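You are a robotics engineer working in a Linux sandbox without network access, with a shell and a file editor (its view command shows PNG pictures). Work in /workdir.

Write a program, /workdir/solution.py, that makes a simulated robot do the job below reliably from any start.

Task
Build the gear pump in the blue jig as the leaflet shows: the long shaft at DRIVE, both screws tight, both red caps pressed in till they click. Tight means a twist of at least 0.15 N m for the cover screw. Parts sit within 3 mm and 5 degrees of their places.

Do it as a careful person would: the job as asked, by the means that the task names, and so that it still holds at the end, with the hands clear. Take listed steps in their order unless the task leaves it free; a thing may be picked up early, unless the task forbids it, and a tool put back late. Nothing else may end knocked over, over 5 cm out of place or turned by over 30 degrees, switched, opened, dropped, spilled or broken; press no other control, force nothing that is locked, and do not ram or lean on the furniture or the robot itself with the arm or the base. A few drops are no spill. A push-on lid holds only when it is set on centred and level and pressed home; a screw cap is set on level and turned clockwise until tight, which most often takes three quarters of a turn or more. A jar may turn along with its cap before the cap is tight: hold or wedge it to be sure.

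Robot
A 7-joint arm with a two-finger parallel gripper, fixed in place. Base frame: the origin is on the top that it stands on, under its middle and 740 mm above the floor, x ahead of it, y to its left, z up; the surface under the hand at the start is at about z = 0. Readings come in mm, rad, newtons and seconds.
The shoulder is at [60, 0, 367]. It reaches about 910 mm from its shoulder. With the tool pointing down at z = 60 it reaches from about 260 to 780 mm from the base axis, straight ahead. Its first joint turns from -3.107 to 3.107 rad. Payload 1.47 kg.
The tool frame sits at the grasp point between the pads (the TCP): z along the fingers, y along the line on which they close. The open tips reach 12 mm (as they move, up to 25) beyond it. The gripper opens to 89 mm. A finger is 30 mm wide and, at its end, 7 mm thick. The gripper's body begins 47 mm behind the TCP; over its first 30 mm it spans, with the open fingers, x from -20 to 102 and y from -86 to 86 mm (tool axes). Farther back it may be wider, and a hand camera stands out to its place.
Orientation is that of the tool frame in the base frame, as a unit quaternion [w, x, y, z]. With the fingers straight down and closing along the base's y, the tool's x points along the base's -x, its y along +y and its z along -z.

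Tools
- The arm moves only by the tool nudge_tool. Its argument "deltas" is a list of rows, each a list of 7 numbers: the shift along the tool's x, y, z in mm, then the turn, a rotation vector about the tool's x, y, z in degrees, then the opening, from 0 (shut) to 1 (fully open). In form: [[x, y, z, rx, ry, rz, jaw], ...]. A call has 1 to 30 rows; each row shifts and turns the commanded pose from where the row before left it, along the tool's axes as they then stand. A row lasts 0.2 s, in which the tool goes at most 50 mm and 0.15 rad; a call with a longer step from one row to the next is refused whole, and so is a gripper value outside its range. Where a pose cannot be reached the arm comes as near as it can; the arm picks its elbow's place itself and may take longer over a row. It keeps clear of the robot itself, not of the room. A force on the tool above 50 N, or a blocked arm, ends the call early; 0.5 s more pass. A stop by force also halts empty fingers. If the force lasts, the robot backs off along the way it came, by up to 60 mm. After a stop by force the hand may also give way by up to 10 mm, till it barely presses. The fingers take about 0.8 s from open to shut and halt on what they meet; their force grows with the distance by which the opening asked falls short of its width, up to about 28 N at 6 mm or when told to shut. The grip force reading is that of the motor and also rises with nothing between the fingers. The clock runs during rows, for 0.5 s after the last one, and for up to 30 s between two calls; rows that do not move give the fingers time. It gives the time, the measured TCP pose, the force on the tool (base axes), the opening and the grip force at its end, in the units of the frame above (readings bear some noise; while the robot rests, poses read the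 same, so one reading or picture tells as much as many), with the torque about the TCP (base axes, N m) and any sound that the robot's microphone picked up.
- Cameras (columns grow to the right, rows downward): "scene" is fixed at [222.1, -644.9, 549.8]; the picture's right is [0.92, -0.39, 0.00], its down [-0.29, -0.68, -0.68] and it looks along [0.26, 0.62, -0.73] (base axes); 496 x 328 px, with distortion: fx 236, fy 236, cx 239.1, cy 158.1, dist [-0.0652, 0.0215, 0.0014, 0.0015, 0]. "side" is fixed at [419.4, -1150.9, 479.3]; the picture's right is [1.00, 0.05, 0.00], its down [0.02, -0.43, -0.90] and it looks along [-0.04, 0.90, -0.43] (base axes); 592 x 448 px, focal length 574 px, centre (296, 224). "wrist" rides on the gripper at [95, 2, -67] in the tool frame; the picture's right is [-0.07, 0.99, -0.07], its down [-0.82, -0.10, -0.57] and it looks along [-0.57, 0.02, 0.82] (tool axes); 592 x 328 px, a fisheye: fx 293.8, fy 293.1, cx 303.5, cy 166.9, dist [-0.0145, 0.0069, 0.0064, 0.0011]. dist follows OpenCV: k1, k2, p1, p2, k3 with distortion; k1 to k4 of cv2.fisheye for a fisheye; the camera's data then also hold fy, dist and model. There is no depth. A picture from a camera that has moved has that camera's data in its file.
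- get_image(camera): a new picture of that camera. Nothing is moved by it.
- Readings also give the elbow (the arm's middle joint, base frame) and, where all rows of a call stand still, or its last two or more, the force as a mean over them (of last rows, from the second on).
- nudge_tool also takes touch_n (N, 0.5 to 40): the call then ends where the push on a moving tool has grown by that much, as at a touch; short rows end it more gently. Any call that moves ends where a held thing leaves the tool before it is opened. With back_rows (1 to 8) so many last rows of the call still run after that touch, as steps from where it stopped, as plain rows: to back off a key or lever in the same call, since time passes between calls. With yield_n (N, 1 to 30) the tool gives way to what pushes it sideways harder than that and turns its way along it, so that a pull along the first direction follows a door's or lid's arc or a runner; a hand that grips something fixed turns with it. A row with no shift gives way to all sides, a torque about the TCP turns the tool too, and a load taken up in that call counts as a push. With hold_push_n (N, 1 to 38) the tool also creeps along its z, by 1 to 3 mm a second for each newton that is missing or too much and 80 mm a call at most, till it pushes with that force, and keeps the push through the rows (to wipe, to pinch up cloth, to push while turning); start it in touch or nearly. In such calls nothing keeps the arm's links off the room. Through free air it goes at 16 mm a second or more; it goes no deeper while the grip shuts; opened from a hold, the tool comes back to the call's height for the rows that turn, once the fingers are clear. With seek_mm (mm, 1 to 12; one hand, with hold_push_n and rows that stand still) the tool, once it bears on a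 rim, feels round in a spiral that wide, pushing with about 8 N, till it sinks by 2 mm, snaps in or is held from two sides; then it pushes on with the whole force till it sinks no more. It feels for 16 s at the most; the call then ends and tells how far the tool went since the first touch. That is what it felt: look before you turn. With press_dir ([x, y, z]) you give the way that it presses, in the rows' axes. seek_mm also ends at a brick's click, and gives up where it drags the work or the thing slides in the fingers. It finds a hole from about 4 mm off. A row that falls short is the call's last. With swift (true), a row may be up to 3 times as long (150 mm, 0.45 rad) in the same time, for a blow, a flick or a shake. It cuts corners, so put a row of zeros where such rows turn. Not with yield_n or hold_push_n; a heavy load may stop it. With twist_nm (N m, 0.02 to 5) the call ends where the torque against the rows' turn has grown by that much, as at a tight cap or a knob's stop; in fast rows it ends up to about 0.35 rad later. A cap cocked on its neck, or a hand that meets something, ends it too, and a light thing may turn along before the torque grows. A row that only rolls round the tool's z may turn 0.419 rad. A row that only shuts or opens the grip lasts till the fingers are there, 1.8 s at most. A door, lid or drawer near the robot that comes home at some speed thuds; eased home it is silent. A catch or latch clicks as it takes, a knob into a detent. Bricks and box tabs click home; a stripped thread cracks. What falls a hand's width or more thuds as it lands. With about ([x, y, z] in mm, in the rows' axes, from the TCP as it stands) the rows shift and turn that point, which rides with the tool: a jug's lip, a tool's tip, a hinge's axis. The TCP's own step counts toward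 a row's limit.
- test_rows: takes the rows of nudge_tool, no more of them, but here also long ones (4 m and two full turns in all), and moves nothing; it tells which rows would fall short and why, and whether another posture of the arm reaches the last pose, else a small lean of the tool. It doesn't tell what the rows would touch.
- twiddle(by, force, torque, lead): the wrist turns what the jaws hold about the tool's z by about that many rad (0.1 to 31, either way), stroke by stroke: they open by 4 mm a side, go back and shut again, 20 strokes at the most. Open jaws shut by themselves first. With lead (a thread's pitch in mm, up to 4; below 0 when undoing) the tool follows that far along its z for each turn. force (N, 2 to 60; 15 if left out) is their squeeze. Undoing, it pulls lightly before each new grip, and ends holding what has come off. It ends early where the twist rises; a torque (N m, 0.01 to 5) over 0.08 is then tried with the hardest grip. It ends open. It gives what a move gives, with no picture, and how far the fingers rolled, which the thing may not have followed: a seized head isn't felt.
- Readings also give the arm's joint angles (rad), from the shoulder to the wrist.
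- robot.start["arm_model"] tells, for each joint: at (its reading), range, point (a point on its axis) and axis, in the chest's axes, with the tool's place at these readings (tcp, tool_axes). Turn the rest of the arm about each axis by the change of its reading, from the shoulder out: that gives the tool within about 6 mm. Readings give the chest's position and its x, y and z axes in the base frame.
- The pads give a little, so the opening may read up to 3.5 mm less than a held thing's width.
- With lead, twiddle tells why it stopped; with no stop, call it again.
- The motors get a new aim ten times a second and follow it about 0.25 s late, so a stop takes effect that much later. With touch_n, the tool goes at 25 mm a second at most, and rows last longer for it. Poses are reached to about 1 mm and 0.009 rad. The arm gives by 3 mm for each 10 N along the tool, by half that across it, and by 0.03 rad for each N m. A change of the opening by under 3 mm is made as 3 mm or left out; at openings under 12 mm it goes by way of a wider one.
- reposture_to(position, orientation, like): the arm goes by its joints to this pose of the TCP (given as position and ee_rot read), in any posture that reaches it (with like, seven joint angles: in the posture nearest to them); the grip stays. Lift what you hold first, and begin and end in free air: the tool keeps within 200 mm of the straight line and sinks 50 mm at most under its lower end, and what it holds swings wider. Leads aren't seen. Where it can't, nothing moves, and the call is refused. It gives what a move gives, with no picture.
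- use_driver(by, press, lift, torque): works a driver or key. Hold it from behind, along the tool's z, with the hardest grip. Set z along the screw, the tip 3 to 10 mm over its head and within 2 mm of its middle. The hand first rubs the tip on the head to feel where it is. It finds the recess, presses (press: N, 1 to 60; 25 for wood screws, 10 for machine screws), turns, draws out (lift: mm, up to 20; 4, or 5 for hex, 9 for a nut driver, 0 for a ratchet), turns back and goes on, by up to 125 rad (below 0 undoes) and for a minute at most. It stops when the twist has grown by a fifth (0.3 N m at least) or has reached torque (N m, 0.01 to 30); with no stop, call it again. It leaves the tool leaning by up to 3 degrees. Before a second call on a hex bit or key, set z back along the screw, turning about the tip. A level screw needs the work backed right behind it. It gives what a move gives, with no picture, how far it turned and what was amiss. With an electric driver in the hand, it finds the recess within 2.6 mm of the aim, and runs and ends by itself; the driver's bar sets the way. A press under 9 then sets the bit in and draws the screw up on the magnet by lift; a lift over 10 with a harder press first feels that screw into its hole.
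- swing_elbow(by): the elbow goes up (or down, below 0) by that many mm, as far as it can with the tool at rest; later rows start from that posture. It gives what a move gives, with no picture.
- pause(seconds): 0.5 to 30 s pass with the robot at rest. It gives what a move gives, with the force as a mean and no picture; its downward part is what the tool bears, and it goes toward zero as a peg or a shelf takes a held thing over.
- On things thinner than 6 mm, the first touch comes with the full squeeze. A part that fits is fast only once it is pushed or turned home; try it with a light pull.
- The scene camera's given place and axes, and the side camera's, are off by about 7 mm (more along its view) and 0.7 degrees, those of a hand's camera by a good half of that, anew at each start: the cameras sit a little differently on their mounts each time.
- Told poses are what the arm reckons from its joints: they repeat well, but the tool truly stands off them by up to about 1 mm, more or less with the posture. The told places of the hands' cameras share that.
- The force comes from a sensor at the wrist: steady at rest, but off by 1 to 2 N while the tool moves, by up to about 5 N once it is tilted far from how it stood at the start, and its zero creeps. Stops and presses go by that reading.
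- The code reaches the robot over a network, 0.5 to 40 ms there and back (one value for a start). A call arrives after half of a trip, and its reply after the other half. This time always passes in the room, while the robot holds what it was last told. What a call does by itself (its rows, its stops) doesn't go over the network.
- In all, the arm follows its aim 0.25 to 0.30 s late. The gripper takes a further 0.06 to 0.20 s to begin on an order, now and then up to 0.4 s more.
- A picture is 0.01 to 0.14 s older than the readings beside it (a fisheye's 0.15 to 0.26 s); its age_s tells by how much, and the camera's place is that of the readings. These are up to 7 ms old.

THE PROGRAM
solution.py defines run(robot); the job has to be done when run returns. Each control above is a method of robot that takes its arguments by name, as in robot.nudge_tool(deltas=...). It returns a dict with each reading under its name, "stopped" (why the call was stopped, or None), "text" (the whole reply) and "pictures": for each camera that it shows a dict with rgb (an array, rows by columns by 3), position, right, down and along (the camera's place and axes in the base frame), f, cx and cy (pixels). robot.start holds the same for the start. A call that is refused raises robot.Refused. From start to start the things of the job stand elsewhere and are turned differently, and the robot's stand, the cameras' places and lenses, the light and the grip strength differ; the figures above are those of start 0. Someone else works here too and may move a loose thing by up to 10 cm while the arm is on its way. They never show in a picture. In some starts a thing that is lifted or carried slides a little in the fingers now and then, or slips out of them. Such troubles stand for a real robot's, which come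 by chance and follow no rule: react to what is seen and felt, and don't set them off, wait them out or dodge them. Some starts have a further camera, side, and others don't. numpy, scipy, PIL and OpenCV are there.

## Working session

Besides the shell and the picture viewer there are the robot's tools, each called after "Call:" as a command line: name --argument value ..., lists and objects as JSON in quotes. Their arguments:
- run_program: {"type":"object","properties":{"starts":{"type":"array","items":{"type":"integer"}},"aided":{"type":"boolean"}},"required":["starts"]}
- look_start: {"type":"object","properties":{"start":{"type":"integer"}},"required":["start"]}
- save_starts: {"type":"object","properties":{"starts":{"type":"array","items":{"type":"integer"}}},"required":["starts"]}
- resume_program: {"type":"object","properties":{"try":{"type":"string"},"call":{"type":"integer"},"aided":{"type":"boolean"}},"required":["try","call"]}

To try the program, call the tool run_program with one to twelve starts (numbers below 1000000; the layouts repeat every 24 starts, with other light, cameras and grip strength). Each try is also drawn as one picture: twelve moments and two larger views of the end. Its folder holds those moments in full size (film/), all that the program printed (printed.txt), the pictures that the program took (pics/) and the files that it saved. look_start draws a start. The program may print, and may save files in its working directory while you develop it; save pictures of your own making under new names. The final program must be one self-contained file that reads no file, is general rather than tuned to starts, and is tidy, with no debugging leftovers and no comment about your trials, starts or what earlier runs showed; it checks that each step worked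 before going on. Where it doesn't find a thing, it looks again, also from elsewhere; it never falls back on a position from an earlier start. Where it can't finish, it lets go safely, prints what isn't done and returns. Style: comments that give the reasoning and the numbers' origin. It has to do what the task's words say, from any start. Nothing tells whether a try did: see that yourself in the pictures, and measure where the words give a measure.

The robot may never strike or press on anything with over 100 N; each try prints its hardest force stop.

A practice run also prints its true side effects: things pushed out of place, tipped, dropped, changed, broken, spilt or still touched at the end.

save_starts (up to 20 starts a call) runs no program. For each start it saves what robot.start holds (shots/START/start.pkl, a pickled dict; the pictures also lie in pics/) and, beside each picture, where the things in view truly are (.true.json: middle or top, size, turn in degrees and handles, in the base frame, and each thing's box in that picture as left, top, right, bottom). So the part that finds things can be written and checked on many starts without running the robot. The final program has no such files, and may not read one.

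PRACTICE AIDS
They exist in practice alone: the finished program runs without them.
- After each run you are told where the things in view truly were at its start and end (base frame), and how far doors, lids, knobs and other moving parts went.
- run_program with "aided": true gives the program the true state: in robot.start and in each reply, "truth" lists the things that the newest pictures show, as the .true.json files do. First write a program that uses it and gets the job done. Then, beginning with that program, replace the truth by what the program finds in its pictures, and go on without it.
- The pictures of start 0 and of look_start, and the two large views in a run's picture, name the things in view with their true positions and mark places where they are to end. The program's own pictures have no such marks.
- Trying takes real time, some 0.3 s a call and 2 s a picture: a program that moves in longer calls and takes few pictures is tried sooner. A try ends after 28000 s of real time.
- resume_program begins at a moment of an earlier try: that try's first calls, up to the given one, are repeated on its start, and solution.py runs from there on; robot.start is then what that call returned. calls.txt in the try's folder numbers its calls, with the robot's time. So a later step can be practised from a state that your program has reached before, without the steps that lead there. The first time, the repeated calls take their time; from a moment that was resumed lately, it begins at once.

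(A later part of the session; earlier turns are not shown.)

```bash
cd /workdir && sed -n 1,260p src/09_hand.py
```

```text
# ---------------------------------------------------------------------------------------------
# Handling one part
# ---------------------------------------------------------------------------------------------

def pecks(kind):
    """Where else to try when a part does not go in: along the pads, across them, and a turn.

    Chamfers take up about 1 mm. Only along the pads can a part have slid far.
    """
    def along(*distances):
        return [(side * x, 0, 0) for x in distances for side in (1, -1)]

    near = [(x, y, 0) for x, y, _ in circle(0, 0, 0, 1.2, 6)[[0, 3, 1, 4, 2, 5]]]
    far = [(x, y, 0) for x, y, _ in circle(0, 0, 0, 2.4, 8)[[0, 4, 2, 6, 1, 5, 3, 7]]]
    if kind is IDLER_GEAR:
        return [(0, 0, Gear.period / 2)] + near + [(0, 0, Gear.period / 4), (0, 0, -Gear.period / 4)] + along(2.4)
    return near + [(0, 0, 1.8), (0, 0, -1.8)] * isinstance(kind, Slab) + far + along(3.8)


class Hand:
    """Takes a part, and puts it into a hole or down again."""

    def __init__(self, arm, eye):
        self.arm, self.eye = arm, eye
        self.part, self.move = None, None
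        self.driver = None      # while the key is held by its handle

    def hover(self, tool, opening, least):
        """Goes to above the tool's pose, to where nothing is near but at least by so much."""
        arm, room = self.arm, self.eye.bench.room(self.part)
        above = raised(tool, max(least, Arm.MARGIN - arm.headroom(room, tool, opening)))
        arm.travel(room, above, 0 if self.part else opening, like=arm.posture_for(room, tool, Arm.LIFT))
        return above

    def way_out(self, tool, opening, others=np.zeros((0, 3))):
        """A lift and a level shift, mostly none, that bring the hand and the other points out from under the stand's plate."""
        room, stand, hand = self.eye.bench.room(), HeightMap(-100, STAND), self.arm.outline(tool, opening)
        points = np.vstack([hand, others])
        points = points[points[:, 2] < STAND_PLATE[0, 2]]
        if not len(points) or stand.headroom(points, 3) > 0:
            return 25, np.eye(4)

        def clearance(way):
            poses = raised(between(np.eye(4), way[1], 20), way[0])
            return min(0, room.above(place(poses, hand), 1.6, OVERHANG - 4).min())

        asides = [shift(*end) for distance in range(10, 160, 10) for end in circle(0, 0, 0, distance, 24)]
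        return max(((lift, aside) for aside in asides if stand.headroom(place(aside, points), 1.5 * Arm.MARGIN) > 0
                    for lift in (25, 6)), key=clearance)

    def approach(self, tool, opening, lift, aside):
        """Brings the empty hand to just above the pose, along the way out."""
        above = self.hover(aside @ tool, opening, 25)
        if point(aside).any():
            above = raised(tool, lift)
            self.arm.move(aside @ above, above, step=10)
        self.arm.settle(above)

    def withdraw(self, tool, lift, aside):
        lifted = raised(self.arm.pose, max(0, tool[2, 3] + lift - self.arm.height))
        self.arm.move(lifted, aside @ lifted, step=7)

    def take(self, part, move):
        tool = move.pose @ move.grip
        depth = part.seen.floor - move.pose[2, 3]       # in its hole, if it stands in one
        lift, aside = self.way_out(tool, move.opening, place(move.pose, part.kind.skin))
        self.approach(tool, move.opening, lift, aside)
        try:
            if depth < 0:
                self.check_still_there(part)
            grip = self.grasp(part, move)
            self.part, part.seen = part, None
            self.driver = Driver(self.arm, grip) if part.kind is KEY and depth > 0 else None
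            self.hold(move._replace(grip=grip))
        finally:
            self.withdraw(tool, max(lift, depth + 8), aside)

    def take_back(self, part):
        """Draws a part out of the pump again, with the hand as it was when it let go. Tells whether it came."""
        arm, move = self.arm, part.release
        tool = move.pose @ move.grip
        self.approach(tool, move.opening, 25, np.eye(4))
        idle = arm.steady_force()
        try:
            self.grasp(part, move)
            arm.move(raised(tool, 5), step=1.5)
            # Bushes and dowels weigh next to nothing, the end plate 2 N and the housing 4. More is the pump coming along.
            if (idle - arm.steady_force())[2] > (1.2 if part.kind in (BUSH, DOWEL) else 5.2):
                arm.move(tool, step=1.5)
                arm.jaws(move.opening)
                raise Setback("it is stuck")
            self.part, self.driver = part, None
            self.hold(move)
        except Setback as trouble:
            print(f"taking the {part.kind.name} back: {trouble}")
        self.withdraw(tool, max(25, move.step.mouth - move.step.seat[2] + 8), np.eye(4))
        return self.part is part

    def grasp(self, part, move):
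        """Lowers the open fingers round the part and shuts them. Returns the grip as it has come out."""
        arm, bench, tool = self.arm, self.eye.bench, move.pose @ move.grip
        if abs(tool[2, 1]) > 0.1:       # a hand that is tipped sideways comes down aslant, in the plane of its pads
            arm.move(arm.pose @ shift(0, point(inverse(arm.pose) @ tool)[1], 0))
        # Where the tips must all but touch the bench top, they feel for it first.
        gap = place(tool, finger_points(move.opening))[:, 2].min() - bench.top[2, 3]
        if gap < 2.5:
            touched = arm.feel(raised(tool, -gap - 2.5), step=4)
            blocked = arm.height > tool[2, 3] - gap + 2
            if not blocked:
                arm.move(raised(arm.pose, gap if touched else gap + 1))
        else:
            blocked = arm.feel(tool, step=5) and arm.height > tool[2, 3] + 1.5
        if blocked:
            arm.snags.append(tool)
            raise Setback("the fingers met something on their way down")
        grip = inverse(raised(move.pose, (arm.height - tool[2, 3]) * (gap < 2.5))) @ arm.pose
        arm.jaws(0)
        width = arm.width
        if not move.width - 3.5 < width < move.width + 1.5:     # the pads give by up to 3.5 mm
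            arm.jaws(move.opening)
            arm.snags.append(tool)
            if width < 1 and part.seen:
                bench.misses.append(part.seen)
            raise Setback(f"the jaws shut to {width:.1f} mm instead of {move.width:.1f}")
        return grip

    def rake(self, part, start, stop):
        """Shoves the part along the bench with the shut fingers."""
        arm = self.arm
        way_out = self.way_out(start, 0)
        self.approach(start, 0, *way_out)
        arm.snags.append(start)     # should the part stay where it is, the next stroke will be another
        arm.feel(raised(start, -3.5), step=4)
        if arm.height - start[2, 3] > max(1, part.seen.middle[2] - part.seen.spot[2, 3] - 3):     # it would pass over the part
            self.withdraw(start, *way_out)
            raise Setback("the fingers met something on their way down")
        arm.move(raised(arm.pose, 1.5))
        arm.feel(raised(stop, arm.height - stop[2, 3]), step=4, force=6)
        part.seen, part.where = None, part.where + 0.7 * (point(stop) - point(start))
        self.withdraw(arm.pose, *self.way_out(arm.pose, 0))

    def hold(self, move):
        self.move = move
        self.arm.load = place(inverse(move.grip), self.part.kind.skin)

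    def check_still_there(self, part):
        """A last look from just above the grip. It is a poor angle, so it is not heeded twice in a row."""
        view, seen = self.eye.picture(), part.seen
        hidden = self.eye.bench.room(part).hides(seen.middle + circle(0, 0, 0, 4, 6), view.eye).any()
        again = seen.again([view.tinted(part.kind.material)])
        gone = again.quality < 0.25 or np.linalg.norm(again.middle - seen.middle) > 3
        part.doubted = gone and not part.doubted and not hidden
        if part.doubted:
            raise Setback("it does not seem to be where it was")

    def check_grip(self, view):
        """Follows the part if it has sunk in the fingers.

        One picture tells its height less well than the way it was taken does, so only a clearly
        better fit counts, and only beyond the 2.5 mm by which the picture may misjudge it.
        """
        kind, tool = self.part.kind, self.arm.pose
        view, pose = view.tinted(kind.material), tool @ inverse(self.move.grip)
        eye = point(inverse(pose), *view.eye)
        edges = kind.edges(eye, held=True)
        sunk, aside = combinations(np.arange(-1, 16, 0.5), np.arange(-1.5, 2, 0.5))
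        pixels, normals = view.trace(shift(*tool[:2, 1, None] * aside, -sunk) @ pose, edges)
        lengths = apparent_lengths(edges, eye) * view.shows(pixels)
        scores = (lengths * view.support(pixels, normals)).sum(1) / (lengths.sum(1) + 5)
        if scores.max() > scores[sunk <= 2.5].max() + 0.2:
            self.hold(self.move._replace(grip=inverse(raised(pose, -sunk[scores.argmax()])) @ tool))

    def insert(self):
        """Brings the part over its seat, lowers it in by touch and lets go. Returns its pose in the pump."""
        arm, bench, step = self.arm, self.eye.bench, self.move.step
        seat = inverse(bench.frame_of(step.kind)) @ self.move.goal
        depth = step.mouth - seat[2, 3]
        self.hover(self.move.goal @ self.move.grip, self.move.width, depth + 10)
        view = self.eye.picture()
        self.check_grip(view)
        if not isinstance(step.kind, (Slab, Key)):
            for points in step.kind.obstacles(arm.pose @ inverse(self.move.grip)):
                view.cover(points, 3)
            bench.find_pump([view])
        self.lower(raised(bench.frame_of(step.kind) @ seat, self.move.short), depth - self.move.short, step)
        self.let_go()
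        return raised(seat, -step.proud)

    def lower(self, goal, depth, step):
        """Lowers the part by that depth to the goal. Wherever it hangs, it is tried a little to the side."""
        arm, grip = self.arm, self.move.grip
        floor, pads = (goal @ grip)[2, 3], spin("z", heading_of(goal @ grip))
        above = raised(goal @ grip, depth + 3)
        arm.move(raised(above, max(0, arm.height - above[2, 3])), step=15)
        if not arm.feel(above, step=5):
            arm.settle(above)
        aim, least, tries = goal, np.inf, None
        while True:
            # A stop comes 0.25 s late. Where the part may catch it creeps, or it would be knocked askew in the fingers.
            end, force = -1.0 if self.move.short == 0 else 0, min(step.push, 4)
            if not arm.feel(raised(aim @ grip, max(end, arm.height - floor - 6)), step=1, force=force):
                arm.feel(raised(aim @ grip, end), step=3, force=force)
            left = arm.press(step.push, floor + 0.5) - floor
            if np.linalg.norm((point(arm.pose) - point(aim @ grip))[:2]) > (2.8 if step.kind is BUSH else 4):
                arm.move(raised(arm.pose, depth - left + 8), step=7)
                raise Setback("it has keeled over between the fingers")
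            if left < step.slack:
                return
            if left < least - 3:        # it got past one catch; the search begins anew at the next
                goal, least, tries = aim, left, iter(pecks(step.kind))
            x, y, turn = next(tries, (None,) * 3)
            if x is None:
                arm.move(raised(arm.pose, depth - left + 8), step=7)
                raise Setback(f"it hangs {left:.1f} mm above its seat")
            aim = shift(*point(pads, x, y)) @ goal @ spin("z", turn)
            arm.move(raised(arm.pose, 2.5), raised(aim @ grip, arm.height - floor + 2.5))

    def lay_down(self):
        """Sets the part on the bench by touch and lets go. It may have slid by a pad's length either way."""
        tool = self.move.goal @ self.move.grip
        self.hover(tool, self.move.width, 25)
        self.arm.move(raised(tool, 25), step=15)
        self.arm.feel(raised(tool, -25), step=2, force=2.5)
        self.part.laid = self.move.goal
        self.let_go()

    def let_go(self):
        arm, part, move = self.arm, self.part, self.move
        part.release = move._replace(pose=arm.pose @ inverse(move.grip), opening=move.width + RELEASE)
        part.where = point(part.release.pose, z=part.kind.length / 2)
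        arm.jaws(move.width + RELEASE * (3 if part.kind is KEY else 1))     # the key will lean
        self.part = None
        if part.kind is KEY and move.step and not self.driver:      # rising fingers would take it along by its handle
            arm.move(arm.pose @ shift(0, 0, -60), step=10)
        arm.move(raised(arm.pose, 45), step=12)

    def drive(self, head):
        """Tightens the screw whose head's top is at that point, with the key that is held."""
        pump, move = self.eye.bench.pump, self.move
        first, angle = Planner(self.arm, self.eye.bench.room(self.part)).stroke(head, move.grip, move.width)
        self.hover(shift(*head) @ spin("z", first) @ move.grip, move.width, 35)
        self.driver.aim(head, pump @ spin("z", 180 * (point(inverse(pump), *head)[0] < 0)) @ shift(46, 0, 52), angle)
        self.driver.tighten()

    def stow_key(self):
        move = self.move
        self.hover(move.goal @ move.grip, move.width, 70 - self.driver.tip[2])
        self.driver.aim(point(self.eye.bench.jig, 310, 75, 40), self.eye.bench.jig @ shift(282, 63, 40) @ spin("z", 180), 0)
        self.driver.stow(46)
        self.let_go()


class Driver:
    """Works with the key, which is held by its handle.

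    use_driver needs the key in line with the fingers, but the holder is mostly out of an upright
    hand's reach. So the hand swings round the key instead. The key may sink and swing between the
    pads, and its handle hides its tip from the camera, so where the tip is has to be felt.
    """
    LEAD = 1.25         # M8
```

```bash
cd /workdir && sed -n '261,$p' src/09_hand.py
```

```text
    SOCKET = 4.7        # its depth, as felt with the key
    PRESS = 4
    TIGHT = 0.3         # N m: twice what the task asks, and half of what pries the jaws open
    CLEAR = 9           # the tip's height over a hole between two tries

    def __init__(self, arm, grip):
        self.arm, self.grip = arm, grip
        self.tip = np.zeros(3)      # where the key's tip really is, in the frame that the key had when it was taken

    def aim(self, mouth, edge, angle):
        """Begins work on a hole, with the key above it.

        The edge is a frame on the rim of a flat top nearby, its x pointing out; the angle is a stroke's.
        """
        self.mouth, self.edge, self.angle = mouth.copy(), edge, angle
        self.first = self.yaw = heading_of(self.key)
        self.guess = np.zeros(3)    # how far aside the next try goes
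        self.misses = 0
        self.felt = []              # the key's frames while its tip sat in the socket

    @property
    def key(self):
        return self.arm.pose @ inverse(self.grip)

    @property
    def depth(self):
        return self.mouth[2] - point(self.key, *self.tip)[2]

    @property
    def engaged(self):
        return abs(self.depth - self.SOCKET) < 2.2

    @property
    def twist(self):
        """The torque about the screw's axis."""
        arm = self.arm
        return (arm.torque + np.cross(point(arm.pose) - self.mouth, arm.force) / 1000)[2]

    def tool(self, yaw, lift):
        return raised(shift(*self.mouth), lift) @ spin("z", yaw) @ shift(*-self.tip - self.guess) @ self.grip

    def tighten(self):
        """Strokes, a sixth of a turn at a time, till the screw is tight. It takes about four turns."""
        sixths = 0
        while sixths < 40:
            # The handle starts 27 mm above the pads' end, and 13 mm at the tip is a lean of 7 degrees.
            if self.tip[2] < -12 or abs(self.tip[1]) > 13:
                raise Setback("the key has slid in the fingers and is taken anew")
            self.set_down()
            for count in range(self.angle // 60):
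                # Within a sixth of a turn the flats line up and the tip drops in, if it is over the socket.
                stopped = self.turn(60, twist_nm=self.TIGHT / 2)
                if self.engaged:
                    sixths += 1
                    self.learn()
                    if stopped or self.twist > self.TIGHT / 2:
                        if self.pull_tight():
                            return self.lift_off()
                        break
                elif count or not 0.8 < self.depth < self.SOCKET:       # a tip that has just caught gets one more sixth
                    break
            depth, engaged = self.depth, self.engaged
            self.lift_off()
            if not engaged:
                self.search(depth)
        raise Setback("the screw does not come tight")

    def stow(self, depth):
        """Puts the key into a plain hole of that depth."""
        arm = self.arm
        while True:
            self.set_down()
            if self.depth > 5:
                # With the handle brought over the hole, the key swings back upright about its tip.
                self.tip[1] = 0
                arm.move(self.tool(self.yaw, -self.depth), step=3)
                arm.feel(self.tool(self.yaw, -depth - 1), step=4, force=4)
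                arm.press(8, self.tool(self.yaw, 3 - depth)[2, 3])
            reached = self.depth
            if reached > depth / 2:
                return
            self.rise()
            self.search(reached)

    def search(self, depth):
        """The tip got only to that depth. Chooses where to try next; a tip that was not on the rim is felt anew."""
        self.felt.clear()
        self.misses += 1
        if self.misses > 16:
            raise Setback("the key does not find its hole")
        if self.misses % 8 == 1 or not -1.2 < depth < self.SOCKET:
            self.guess, self.guesses = np.zeros(3), itertools.cycle(pecks(KEY)[self.misses // 8 * 6:])
            self.feel_tip()
        else:
            along, across, _ = next(self.guesses)
            self.guess = np.array([across, along, 0])

    def feel_tip(self):
        """Touches the flat top with the tip, and then its flank. That tells how far the key has sunk and swung."""
        def tool(out, up):
            return shift(*point(self.edge, out, 0, up) - self.mouth) @ self.tool(self.yaw, 0)

        def tip():
            return point(inverse(self.edge) @ self.key, *self.tip)

        arm, middle = self.arm, self.first - self.angle / 2
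        arm.move(raised(arm.pose, 14))      # it may have sunk by that much
        self.swing(middle + wrap(heading_of(self.edge) + 90 - middle, 180))
        high = tip()[2]
        arm.move(tool(-12, high), step=15)
        if not arm.feel(tool(-12, min(0, self.tip[2]) - 5), step=3):
            raise Setback("the key's tip was not felt")
        self.tip[2] -= tip()[2]
        arm.move(tool(-12, 8), tool(18, 8), step=15)
        arm.feel(tool(18, -3.5), step=3)
        # A sideways 3 N would swing the key, so the force is read at rest, where it is steady to 0.3 N.
        forces = []
        for out in np.arange(17, -12, -2):
            arm.run(arm.line(arm.pose, tool(out, -3.5), 4) + 3 * [arm.row()])
            forces.append(arm.force @ self.edge[:3, 0])
            if forces[-1] > np.median(forces[:3]) + 0.9:
                self.tip[1] += (KEY.sections[0, 2] - tip()[0]) * (self.edge[:3, 0] @ self.key[:3, 1])
                break
        arm.move(tool(8, -3.5), tool(8, high), step=8)

    def swing(self, yaw):
        """Swings round above the hole."""
        arm = self.arm
        poses = self.tool(np.linspace(self.yaw, yaw, int(abs(yaw - self.yaw) / 8) + 2), max(self.CLEAR, -self.depth))
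        if arm.run(arm.line(arm.pose, poses[0], 10) + arm.rows_through(poses) + [arm.row()]):
            raise Setback(f"the hand was stopped with the key ({arm.stopped})")
        self.yaw = yaw

    def set_down(self):
        """Goes back to the stroke's start, and lowers the tip till it bears."""
        arm, above = self.arm, self.tool(self.first, self.CLEAR)
        self.swing(self.first)
        if self.depth > -self.CLEAR - 2 or not arm.feel(above, step=5):
            arm.settle(above)
            arm.tare()
            arm.feel(self.tool(self.yaw, -2 * self.SOCKET))

    def turn(self, angle, **options):
        """Turns clockwise. On the way it gives in to side forces and makes up the push along the screw."""
        arm = self.arm
        count = int(np.ceil(abs(angle) / 6))
        share = np.linspace(0, 1, count + 1)
        # The hand's tilt under load about doubles the sideways give at the key's tip.
        relief = arm.give((arm.force - [0, 0, self.PRESS]) * [1.5, 1.5, 1])[0]
        offsets = np.minimum(1, share * count / 2)[:, None] * relief if count > 1 else share[:, None] * relief
        poses = shift(*offsets.T) @ self.tool(self.yaw - share * angle, -share * angle / 360 * self.LEAD)
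        stopped = arm.run(arm.rows_through(poses) + [arm.row()], **options)
        turned = wrap(self.yaw - heading_of(self.key))
        self.yaw -= turned
        if self.engaged:
            self.mouth[2] -= turned / 360 * self.LEAD
        return stopped

    def learn(self):
        """The tip stays in the socket as the hand swings round, which tells where each of them is."""
        self.tip, self.guess, self.misses = self.tip + self.guess, np.zeros(3), 0
        self.felt.append(self.key)
        rows = [np.c_[key[:2, :2], -np.eye(2), -key[:2, 3]] for key in self.felt]
        rows = np.vstack(rows + [0.3 * np.c_[np.eye(4), np.r_[self.tip[:2], self.mouth[:2]]]])      # in doubt both stay
        tip, mouth = np.linalg.lstsq(rows[:, :4], rows[:, 4], rcond=None)[0].reshape(2, 2)
        self.edge = shift(*mouth - self.mouth[:2], 0) @ self.edge
        self.tip[:2], self.mouth[:2] = tip, mouth

    def pull_tight(self):
        """Steps of about 0.08 N m till the twist is enough. A stop by twist would slacken it unread."""
        for _ in range(7):
            if self.twist > self.TIGHT:
                break
            self.turn(6)
        return self.twist > self.TIGHT

    def lift_off(self):
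        """Takes the twist off the key and draws it out.

        A key that still binds would lift the pump, so the first pull is no longer than the arm gives.
        """
        arm = self.arm
        for _ in range(20):
            if self.twist < self.TIGHT / 5:
                arm.move(raised(arm.pose, 7), step=4)
                if arm.force[2] > -4 or self.depth < -self.CLEAR:
                    break
            self.turn(-2)
        self.rise()

    def rise(self):
        self.arm.move(raised(self.arm.pose, max(4, self.depth + self.CLEAR)), step=6)
```

```bash
cd /workdir && cat src/10_job.py && cat dev/log.py dev/x4.py && cat t70.py t67.py
```

```text
# ---------------------------------------------------------------------------------------------
# The job
# ---------------------------------------------------------------------------------------------
# In the pump's frame, which is the end plate's (for the key, in the jig's):
#   seat    where the part's frame ends up      mouth   the height at which its underside can first catch
#   proud   how far above the seat it stands when it has merely dropped in
#   push    the most force while it is held     slack   how far short of its depth it may be let go
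#   spot    where the fingertips press it home  tamp    and with what force
Step = namedtuple("Step", "kind seat mouth proud push slack spot tamp")

BODY_STEPS = (
    [Step(END_PLATE, (0, 0, 0), 10, 0, 10, 3, (0, 0, 18), 8)]
    + [Step(BUSH, (x, 0, 4), 18, 0, 14, 4.3, (x, 0, 18), 42) for x in (DRIVE_X, -DRIVE_X)]
    + [Step(DOWEL, (x, y, 4), 18, 0, 20, 9, (x, y, 46), 44) for x, y in Slab.DOWEL_HOLES]
    + [Step(HOUSING, (0, 0, 18), 46, 0, 16, 3, (0, 19, 36), 12),
       Step(DRIVE_GEAR, (DRIVE_X, 0, 6), 36, 0, 9, 3, (DRIVE_X, 0, 73.6), 10),
       Step(IDLER_GEAR, (-DRIVE_X, 0, 6), 36, 0, 4, 3, (-DRIVE_X, 0, 47.6), 10),
       Step(COVER, (0, 0, 36), 73.6, 0, 16, 3, (-DRIVE_X, 0, 36 + BOSS_TOP), 15)])
SCREW_STEPS = [Step(SCREW, (x, y, 12), 52, 5, 3, 8, (x, y, 60), 0) for x, y in Slab.SCREW_HOLES]
# The port on the leaflet's side comes first: the hand has to reach it across the other one.
CAP_STEPS = [Step(CAP, (x, y, 44), 52, 1.3, 4, 1.5, (x, y, 64), 42) for x, y in PORTS[::-1]]
STEPS = BODY_STEPS + SCREW_STEPS + CAP_STEPS
KEY_BACK = Step(KEY, (310, 75, -6), 40, 0, 6, 12, None, 0)


class Job:
    def __init__(self, robot):
        self.arm = Arm(robot)
        self.eye = Eye(self.arm)
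        self.hand = Hand(self.arm, self.eye)
        self.placed = {}        # the part that has been put in for a step
        self.clicked = set()
        self.done = set()

    @property
    def bench(self):
        return self.eye.bench

    def persist(self, action, what, attempts=3):
        """Each new attempt comes at the work from another side."""
        for _, self.arm.favour in zip(range(attempts), itertools.cycle((0, 0, 50, -50, 100, -100))):
            try:
                return action()
            except Setback as trouble:
                print(f"{what}: {trouble}")
        raise CannotFinish(f"{what}: no success in {attempts} attempts")

    def build(self):
        self.persist(self.eye.set_up, "finding the jig and the parts")
        for step in STEPS:
            self.persist(lambda: self.fit(step), step.kind.name, 20)
            if step is SCREW_STEPS[-1]:
                self.persist(self.tighten_screws, "tightening the screws", 14)
                self.persist(self.put_key_back, KEY.name, 6)

    def fit(self, step):
        """Gets a part into that step's seat. Returns how far it stands proud."""
        self.clear_hand()
        for _ in range(6):
            if step in self.placed:
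                return self.secure(step)
            self.advance(self.eye.find(step.kind), step)
        raise Setback("it was moved again and again without coming to lie well")

    def advance(self, part, step):
        """One move that brings the part into its seat, or to where it is easier to take."""
        move = self.choose_move(part, step)
        if not move:
            return self.make_room(part)
        self.hand.take(part, move)
        if not move.step:
            return self.hand.lay_down()
        seat = self.hand.insert()
        if move.step is step and step is not KEY_BACK:
            part.seat, self.placed[step] = seat, part

    def make_room(self, part):
        """For a part that the fingers cannot get round: a close neighbour is laid elsewhere, or else the part is shoved."""
        for other in self.eye.loose_parts():
            if other is not part and other.seen and other.seen.floor == -np.inf and other.is_near(part.where):
                goals = self.resting_goals(other.kind, other.seen.pose)
                move = Planner(self.arm, self.bench.room(other)).move(other.seen, goals)
                if move:
                    self.hand.take(other, move)
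                    return self.hand.lay_down()
        self.hand.rake(part, *Planner(self.arm, self.bench.room(part)).rake(part.seen, self.bench.top))

    def clear_hand(self):
        """After a setback: puts down what is still held, or notes where it was lost."""
        part, move = self.hand.part, self.hand.move
        if part and not len(self.arm.load):
            part.where, self.hand.part = np.r_[self.arm.pose[:2, 3], self.bench.jig[2, 3]], None
        elif part and self.hand.driver:
            self.hand.stow_key()
        elif part:
            goals = self.resting_goals(part.kind, move.pose)
            placing = Planner(self.arm, self.bench.room()).placing(move.grip, move.width, goals)
            if not placing:
                raise Setback("there is nowhere to put the part down")
            self.hand.move = move._replace(goal=placing[0])
            self.hand.lay_down()

    def choose_move(self, part, step):
        """Straight into the pump if any grip allows it; else stood up, or laid where there is more room."""
        kind, pose = part.kind, part.seen.pose
        choices = [self.seat_goals(step)]
        planner = Planner(self.arm, self.bench.room(part))
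        if tilt_of(pose) > 20 and step is CAP_STEPS[0]:
            # Level fingers may not get past the drive shaft. Stood in the other port, the cap can be taken from above.
            choices.append(self.seat_goals(CAP_STEPS[1]))
        if tilt_of(pose) > 20 and kind not in (SCREW, KEY):
            # The squat bush settles onto its end from up to 52 degrees.
            tilts = (15, -15, 32, -32) if kind is BUSH else (0,)
            choices += [self.resting_goals(kind, spin("y", tilt)) for tilt in tilts]
        if tilt_of(pose) > 160:
            choices += [self.resting_goals(kind, spin("y", tilt)) for tilt in ((120, -120) if kind is CAP else (90, -90))]
        choices.append(self.resting_goals(kind, pose))
        return next(filter(None, (planner.move(part.seen, goals) for goals in choices)), None)

    def seat_goals(self, step):
        kind = step.kind
        yaws = np.arange(0, 360, kind.period if isinstance(kind, Slab) or kind is IDLER_GEAR else 10.0)
        if kind is IDLER_GEAR:
            # A tooth of one gear faces a gap of the other, and they turn opposite ways.
            drive = next(part for part in self.bench.parts if part.kind is DRIVE_GEAR)
            yaws = yaws + Gear.period / 2 - heading_of(drive.seat)
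        costs = np.zeros(len(yaws))
        if kind is KEY:
            # Its handle goes back along the holder, as it was.
            costs = np.abs(wrap(yaws - 90, 180)) / 4 + np.abs(wrap(yaws - 90)) / 30
        poses = self.bench.frame_of(kind) @ raised(shift(*step.seat), step.proud) @ spin("z", yaws)
        # It has to be in far enough to stand by itself.
        short = {BUSH: 8.6, DOWEL: 4, IDLER_GEAR: 3, SCREW: 20, CAP: 2.5, KEY: 10}.get(kind, 0)
        return Goals(poses, costs, short, step)

    def resting_goals(self, kind, pose):
        """Poses at free places on the bench: a slab flat, any other part tilted like this pose."""
        room, shoulder = self.bench.room(), self.arm.chain.shoulder
        rest = rigid((0, 0, 0), np.eye(3) if isinstance(kind, Slab) else pose[:3, :3]) @ shift(0, 0, -kind.length / 2)
        rest = raised(rest, -place(rest, kind.skin)[:, 2].min())
        spots = list(Planner(self.arm, room).free_spots(self.bench.top))
        poses = np.concatenate([shift(*spot) @ spin("z", np.arange(0, 360, 15)) @ rest for spot in spots])
        # A lying part is handiest with its top pointing away from the shoulder, the cover turned as in the pump.
        inward = (poses[:, :2, 2] * unit((shoulder - point(poses))[:, :2])).sum(1)
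        askew = np.abs(wrap(heading_of(poses) - heading_of(self.bench.pump))) * (kind is COVER)
        costs = np.repeat(np.arange(len(spots)), 24) / 2 + 2 * inward + np.maximum(0, askew - 90) / 30
        clear = room.headroom(place(poses, kind.skin), 12) > -1
        return Goals(poses[clear], costs[clear], 0.5, None)

    def secure(self, step):
        """Presses the part home and makes sure that it is there. A screw only has to stand in its hole."""
        part = self.placed[step]
        proud = self.tamp(step)
        shows = self.eye.inspect(part)
        there = -2.5 < proud < step.mouth - step.seat[2] - 1
        high = proud > 1.8 + step.proud * (step.kind is SCREW)
        # A cocked part mostly slips home at a second pressing. If not, it is taken out again.
        part.pressed = there and high and not part.pressed
        if not part.pressed and ((high and self.hand.take_back(part)) or not (there and shows)):
            part.seat, part.where = None, point(self.bench.pump, *step.spot)
            del self.placed[step]
            raise Setback(f"it is not in its seat (felt {proud:+.1f} mm off its height)")
        if high:
            raise Setback(f"it stands {proud:.1f} mm proud")
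        if step.kind is CAP and step not in self.clicked and proud > 0.5:
            raise Setback("it has not clicked")
        if step.kind is not SCREW:
            self.done.add(step)
        return proud

    def tamp(self, step):
        """Presses on the part with the shut fingertips. Returns how far it then stands above its seat."""
        arm, bench = self.arm, self.bench
        tool = Planner(arm, bench.room(self.placed[step])).touch(point(bench.pump, *step.spot))
        above = self.hand.hover(tool, 0, 30 if step.kind is SCREW else 20)
        arm.sounds = ""
        touched = arm.feel(raised(tool, -4), step=3)
        lowest = arm.height
        if touched and step.kind is CAP:
            lowest = arm.press(step.tamp, tool[2, 3] - 2, arm.heard_click)
            if arm.heard_click():
                self.clicked.add(step)
        elif touched and step.tamp:
            lowest = arm.press(step.tamp, tool[2, 3] + 0.2)
        arm.move(above)
        return lowest - tool[2, 3]

    def tighten_screws(self):
        steps = [step for step in SCREW_STEPS if step not in self.done]
        heights = [self.fit(step) for step in steps]
        heads = [point(self.bench.pump, *step.spot) + [0, 0, height] for step, height in zip(steps, heights)]
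        self.put_key_back()
        key = self.bench.key
        # Along its handle the key keeps the lean that it has in its holder; across, the jaws right it.
        hole = self.bench.jig @ shift(*KEY_BACK.seat)
        upright = hole @ spin("z", heading_of(inverse(hole) @ key.seen.pose))
        pivot = (KEY_BACK.mouth - KEY_BACK.seat[2]) / 2
        lean = np.degrees((inverse(upright) @ key.seen.pose)[1, 3] / (Key.HANDLE - pivot))
        key.seen.pose = upright @ shift(0, 0, pivot) @ spin("x", -lean) @ shift(0, 0, -pivot)
        move = Planner(self.arm, self.bench.room(key)).move(key.seen, self.seat_goals(KEY_BACK))
        if not move:
            raise Setback("the hand cannot get at the key")
        self.hand.take(key, move._replace(opening=40))
        for step, head in zip(steps, heads):
            self.hand.drive(head)
            self.done.add(step)
        self.hand.stow_key()
        # A screw that binds on its way down would feel tight, too.
        for step in steps:
            if self.tamp(step) > 1.5:
                self.done.remove(step)
                raise Setback("a screw's head is not down on the cover")

    def put_key_back(self):
        """Sees to it that the key stands in its holder."""
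        self.clear_hand()
        for _ in range(4):
            key = self.eye.find(KEY)
            if key.seen.floor > -np.inf:
                return
            self.advance(key, KEY_BACK)
        raise Setback("the key does not go back into its holder")

    def retire(self):
        """Leaves the hand empty, open and well above the bench."""
        try:
            self.persist(self.clear_hand, "putting the part down", 2)
        except CannotFinish:
            self.arm.feel(raised(self.arm.pose, -self.arm.height), step=5)
            self.hand.let_go()
        self.arm.move(raised(self.arm.pose, max(10, 200 - self.arm.height)))
        self.arm.jaws(60)


def run(robot):
    job = Job(robot)
    try:
        job.build()
        print("The pump is built.")
    except CannotFinish as trouble:
        left = [step.kind.name for step in STEPS if step not in job.done]
        print(f"Stopped: {trouble}. Not done: {', '.join(left)}.")
    job.retire()
import pickle, time, sys, traceback, builtins
np.set_printoptions(precision=1, suppress=True, linewidth=200)
_L=open('log.txt','w'); _D=[]; _S=dict(n=0,t=0,job=None,truth=None)
def log(*a): builtins.print('%4d %6.1f'%(_S['n'],_S['t']),*a,file=_L,flush=True)
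def print(*a): builtins.print('[%d]'%_S['n'],*a); log('PRINT',*a)
def who():
    f=sys._getframe(2); out=[]
    while f:
        n=f.f_code.co_name
        if n not in('run','call','<lambda>','persist','build','wrapped','_run','<module>','do','<listcomp>','<genexpr>') and 'solution' in f.f_code.co_filename: out.append(n)
        f=f.f_back
    return '/'.join(out[::-1])
class Spy:
    def __init__(s,r): s.r=r; s.start=r.start; s.Refused=r.Refused
    def __getattr__(s,name):
        def call(**kw):
            _S['n']+=1; w=who()
            if _S['t']>_S.get('cap',3400): raise RuntimeError('time cap')
            try: o=getattr(s.r,name)(**kw)
            except s.r.Refused as e: log('  ',w,name,'REFUSED',str(e)[:150]); raise
            _S['t']=o.get('time') or _S['t']; job=_S['job']; B=job and job.bench
            if name=='get_image':
                P=dict(o['pictures']['wrist']); P['png']=cv2.imencode('.png',P.pop('rgb'))[1]
                pickle.dump(dict(n=_S['n'],tag=w,P=P,T=job.arm.pose,w=job.arm.width,truth=o.get('truth'),mount=job.eye.mount,q=job.arm.posture,
                    bench=B and dict(jig=B.jig,pump=B.pump,leaflet=B.leaflet,parts=[(p.kind.name,p.seen and (p.seen.pose,p.seen.spot,p.seen.tilt,p.seen.floor),p.seat) for p in B.parts]),
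                    held=job.hand.part and (job.hand.part.kind.name,tuple(job.hand.move)[:-1]+(job.hand.move.step and (STEPS+[KEY_BACK]).index(job.hand.move.step),))),open('pics.pkl','ab')); log('  ',w,'PIC')
            else:
                p=np.array(o['position']); p=point(inverse(B.jig),*p) if B else p
                log('  ',w,p,'F',np.array(o['contact_force']),'T %.2f %.2f %.2f w %.1f'%(*o['wrist_torque'],o['width']),o.get('stopped') or '',*[l for l in o['text'].splitlines() if 'heard' in l])
            return o
        return call
def hook(cls,name,fn):
    old=getattr(cls,name)
    def wrapped(self,*a,**k):
        t=time.process_time(); pre=fn(self,*a,**k); next(pre); r=old(self,*a,**k)
        try: pre.send((r,time.process_time()-t))
        except StopIteration: pass
        return r
    setattr(cls,name,wrapped)
def JP(p): return point(inverse(_S['job'].bench.jig),*p)
def h(self,robot): _S['job']=self; self.eye=type('E',(),dict(bench=None)); yield
hook(Job,'__init__',h)
def h(self,views,parts,*a):
    r,t=yield
    log('RECOGNISE %d views %.0fs'%(len(views),t),'; '.join('%s %s'%(p.kind.name,'%s T%.0f ev%.1f'%(JP(p.seen.middle),p.seen.tilt,p.seen.evidence) if p.seen else 'LOST') for p in parts))
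hook(Bench,'recognise',h)
def h(self,part,step):
    m,t=yield
    if not m: log('MOVE none %.0fs'%t); return
    a,b=m.pose@m.grip,m.goal@m.grip; jy=heading_of(self.bench.jig)
    log('MOVE %s %.0fs seat=%s pick h%.0f l%.0f place h%.0f l%.0f w%.1f open%.1f short%.1f'%(part.kind.name,t,m.step and m.step.seat,wrap(heading_of(a)-jy),lean_of(a),wrap(heading_of(b)-jy),lean_of(b),m.width,m.opening,m.short),'top in tool',point(inverse(m.grip),z=part.kind.length),JP(point(m.goal)))
hook(Job,'choose_move',h)
def h(self,view):
    g=self.move.grip; yield; n=self.move.grip; k=self.part.kind
    log('GRIP',k.name,'tip moved',point(inverse(n))-point(inverse(g))) if n is not g else 0
hook(Hand,'check_grip',h)
def h(self,views):
    sl=self.top_slab(); s=Sighting(views,sl.kind,self.pump@sl.seat,reaches=(6,3,1.5)); r,t=yield
    log('PUMP',r,untwist(inverse(self.jig)@s.fitted@inverse(sl.seat))[[0,1,2,5]],'slid',untwist(inverse(self.jig)@s.pose@inverse(sl.seat))[:2],'q %.2f'%s.quality)
hook(Bench,'find_pump',h)
def h(self,step): r,t=yield; log('TAMP',step.kind.name,'%.1f'%r)
hook(Job,'tamp',h)
def h(self,goal,depth,step): n=_S['n']; yield; log('LOWERED',step.kind.name,'calls',_S['n']-n,'off',untwist(inverse(goal@self.move.grip)@self.arm.pose))
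hook(Hand,'lower',h)
def h(self,angle,**k): r,t=yield; log('TURN',angle,'yaw %.0f depth %.1f twist %.2f'%(self.yaw-self.first,self.depth,self.twist),'F',self.arm.force,'tip',(self.tip+self.guess)[:2],'head',JP(self.mouth),r[:30])
hook(Driver,'turn',h)
def h(self): yield; log('FELT',self.tip)
hook(Driver,'feel_tip',h)
def h(self,d): yield; log('STOWED depth %.1f'%self.depth,self.arm.force)
hook(Driver,'stow',h)
def h(self,jig): r,t=yield; log('LIFT %.1f'%(r-jig[2,3]))
hook(Eye,'feel_jig',h)
_run=run
def run(robot):
    pickle.dump({k:v for k,v in robot.start.items()},open('start.pkl','wb'))
    try: _run(Spy(robot))
    except Exception: print(''.join(l for l in traceback.format_exc().splitlines(True) if '^^' not in l and '~~' not in l)[-700:])
import glob
def _pics(run):
    f=open('/workdir/runs/%s/pics.pkl'%run,'rb')
    while True:
        try: d=pickle.load(f)
        except Exception: return
        yield d
def run(robot):
    p=np.array(robot.start['position'])
    best=min(((np.linalg.norm(point(d['T'])-p),r,d['n']) for r in open('/workdir/dev/cands.txt').read().split() for d in _pics(r)))
    print('resume',best); d=next(d for d in _pics(best[1]) if d['n']==best[2]); _S['n']=d['n']
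    spy=Spy(robot); spy.start=pickle.load(open('/workdir/runs/%s/start.pkl'%best[1],'rb')); pickle.dump(spy.start,open('start.pkl','wb'))
    job=Job(spy); a=job.arm; a.take(robot.start); a.opening=a.width if a.width>1 else 0
    b=d['bench']; B=job.eye.bench=Bench(b['jig'],b['leaflet']); B.pump=b['pump']; job.eye.mount=d['mount']
    job.eye.shut_view=View(dict(d['P'],rgb=cv2.imdecode(d['P']['png'],1)),d['mount'],(d['T'],d['w']))
    for p,(n,s,seat) in zip(B.parts,b['parts']):
        p.seat=seat
        if s:
            p.seen=Sighting.__new__(Sighting); p.seen.kind=p.kind; p.seen.pose,p.seen.spot,p.seen.tilt,p.seen.floor=s; p.where=p.seen.middle
        if seat is not None:
            step=min((s for s in STEPS if s.kind is p.kind),key=lambda s:np.linalg.norm(point(seat)-s.seat)); job.placed[step]=p
            if p.kind is not SCREW: job.done.add(step)
    old=job.fit; had=set(job.placed)-set(SCREW_STEPS)
    if SKIP_SCREWS: had|=set(SCREW_STEPS); job.tighten_screws=lambda: None
    job.fit=lambda step: None if step in had else old(step)
    job.eye.set_up=lambda: None
    _S['cap']=robot.start['time']+CAP_S
    if ONLY_KEY: had|=set(CAP_STEPS)
    try:
        try: job.build(); print('built')
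        except CannotFinish as e: print('STOP',e)
        job.retire()
    except Exception: print(''.join(l for l in traceback.format_exc().splitlines(True) if '^^' not in l and '~~' not in l)[-200:])
ONLY_KEY=True; SKIP_SCREWS=False; CAP_S=480
from rl import *
np.set_printoptions(precision=2,suppress=True)
run='055_start81'; D=pics(run)
k0=max(k for k in D if k<888); k1=min(k for k in D if k>892)
d=D[k0]; job=job_at(run,d); B=job.bench; Ji=inverse(B.jig); arm=job.arm
print(k0,d['q'],k1,D[k1]['q'],arm.chain.low,arm.chain.high)
P=Planner(arm,B.room(B.key)); m=P.move(B.key.seen,job.seat_goals(KEY_BACK)); print('lean',lean_of(m.pose@m.grip))
head=point(B.jig,-34.1,14.4,64.9); first,angle=P.stroke(head,m.grip,18); print(first,angle)
edge=B.pump@spin('z',180)@shift(46,0,52); middle=first-angle/2; yaw=middle+wrap(heading_of(edge)+90-middle,180)
for y,out,up in [(first,-12,20),(first-60,-12,36),(yaw,-12,36),(yaw,-12,0),(yaw,18,8),(yaw,18,-3.5),(yaw,17,-3.5)]:
    T=shift(*point(edge,out,0,up))@spin('z',y)@m.grip; print(y-first,point(Ji@T),arm.chain.solve(T)[:1])
from t19 import *
for s in [0,1,2,4,5,6,7,8,9,10,11,12,13,14,15,16,17,18,19,20,22,23,27]:
    job,B=mk(s)
    for p in B.parts[:-1]: p.seen=None
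    P=Planner(job.arm,B.room(B.key)); m=P.move(B.key.seen,job.seat_goals(KEY_BACK))
    print(s,'%.0f'%np.linalg.norm((B.key.seen.middle-job.arm.chain.shoulder)[:2]), m and '%.0f'%lean_of(m.pose@m.grip),end=' | ')
```

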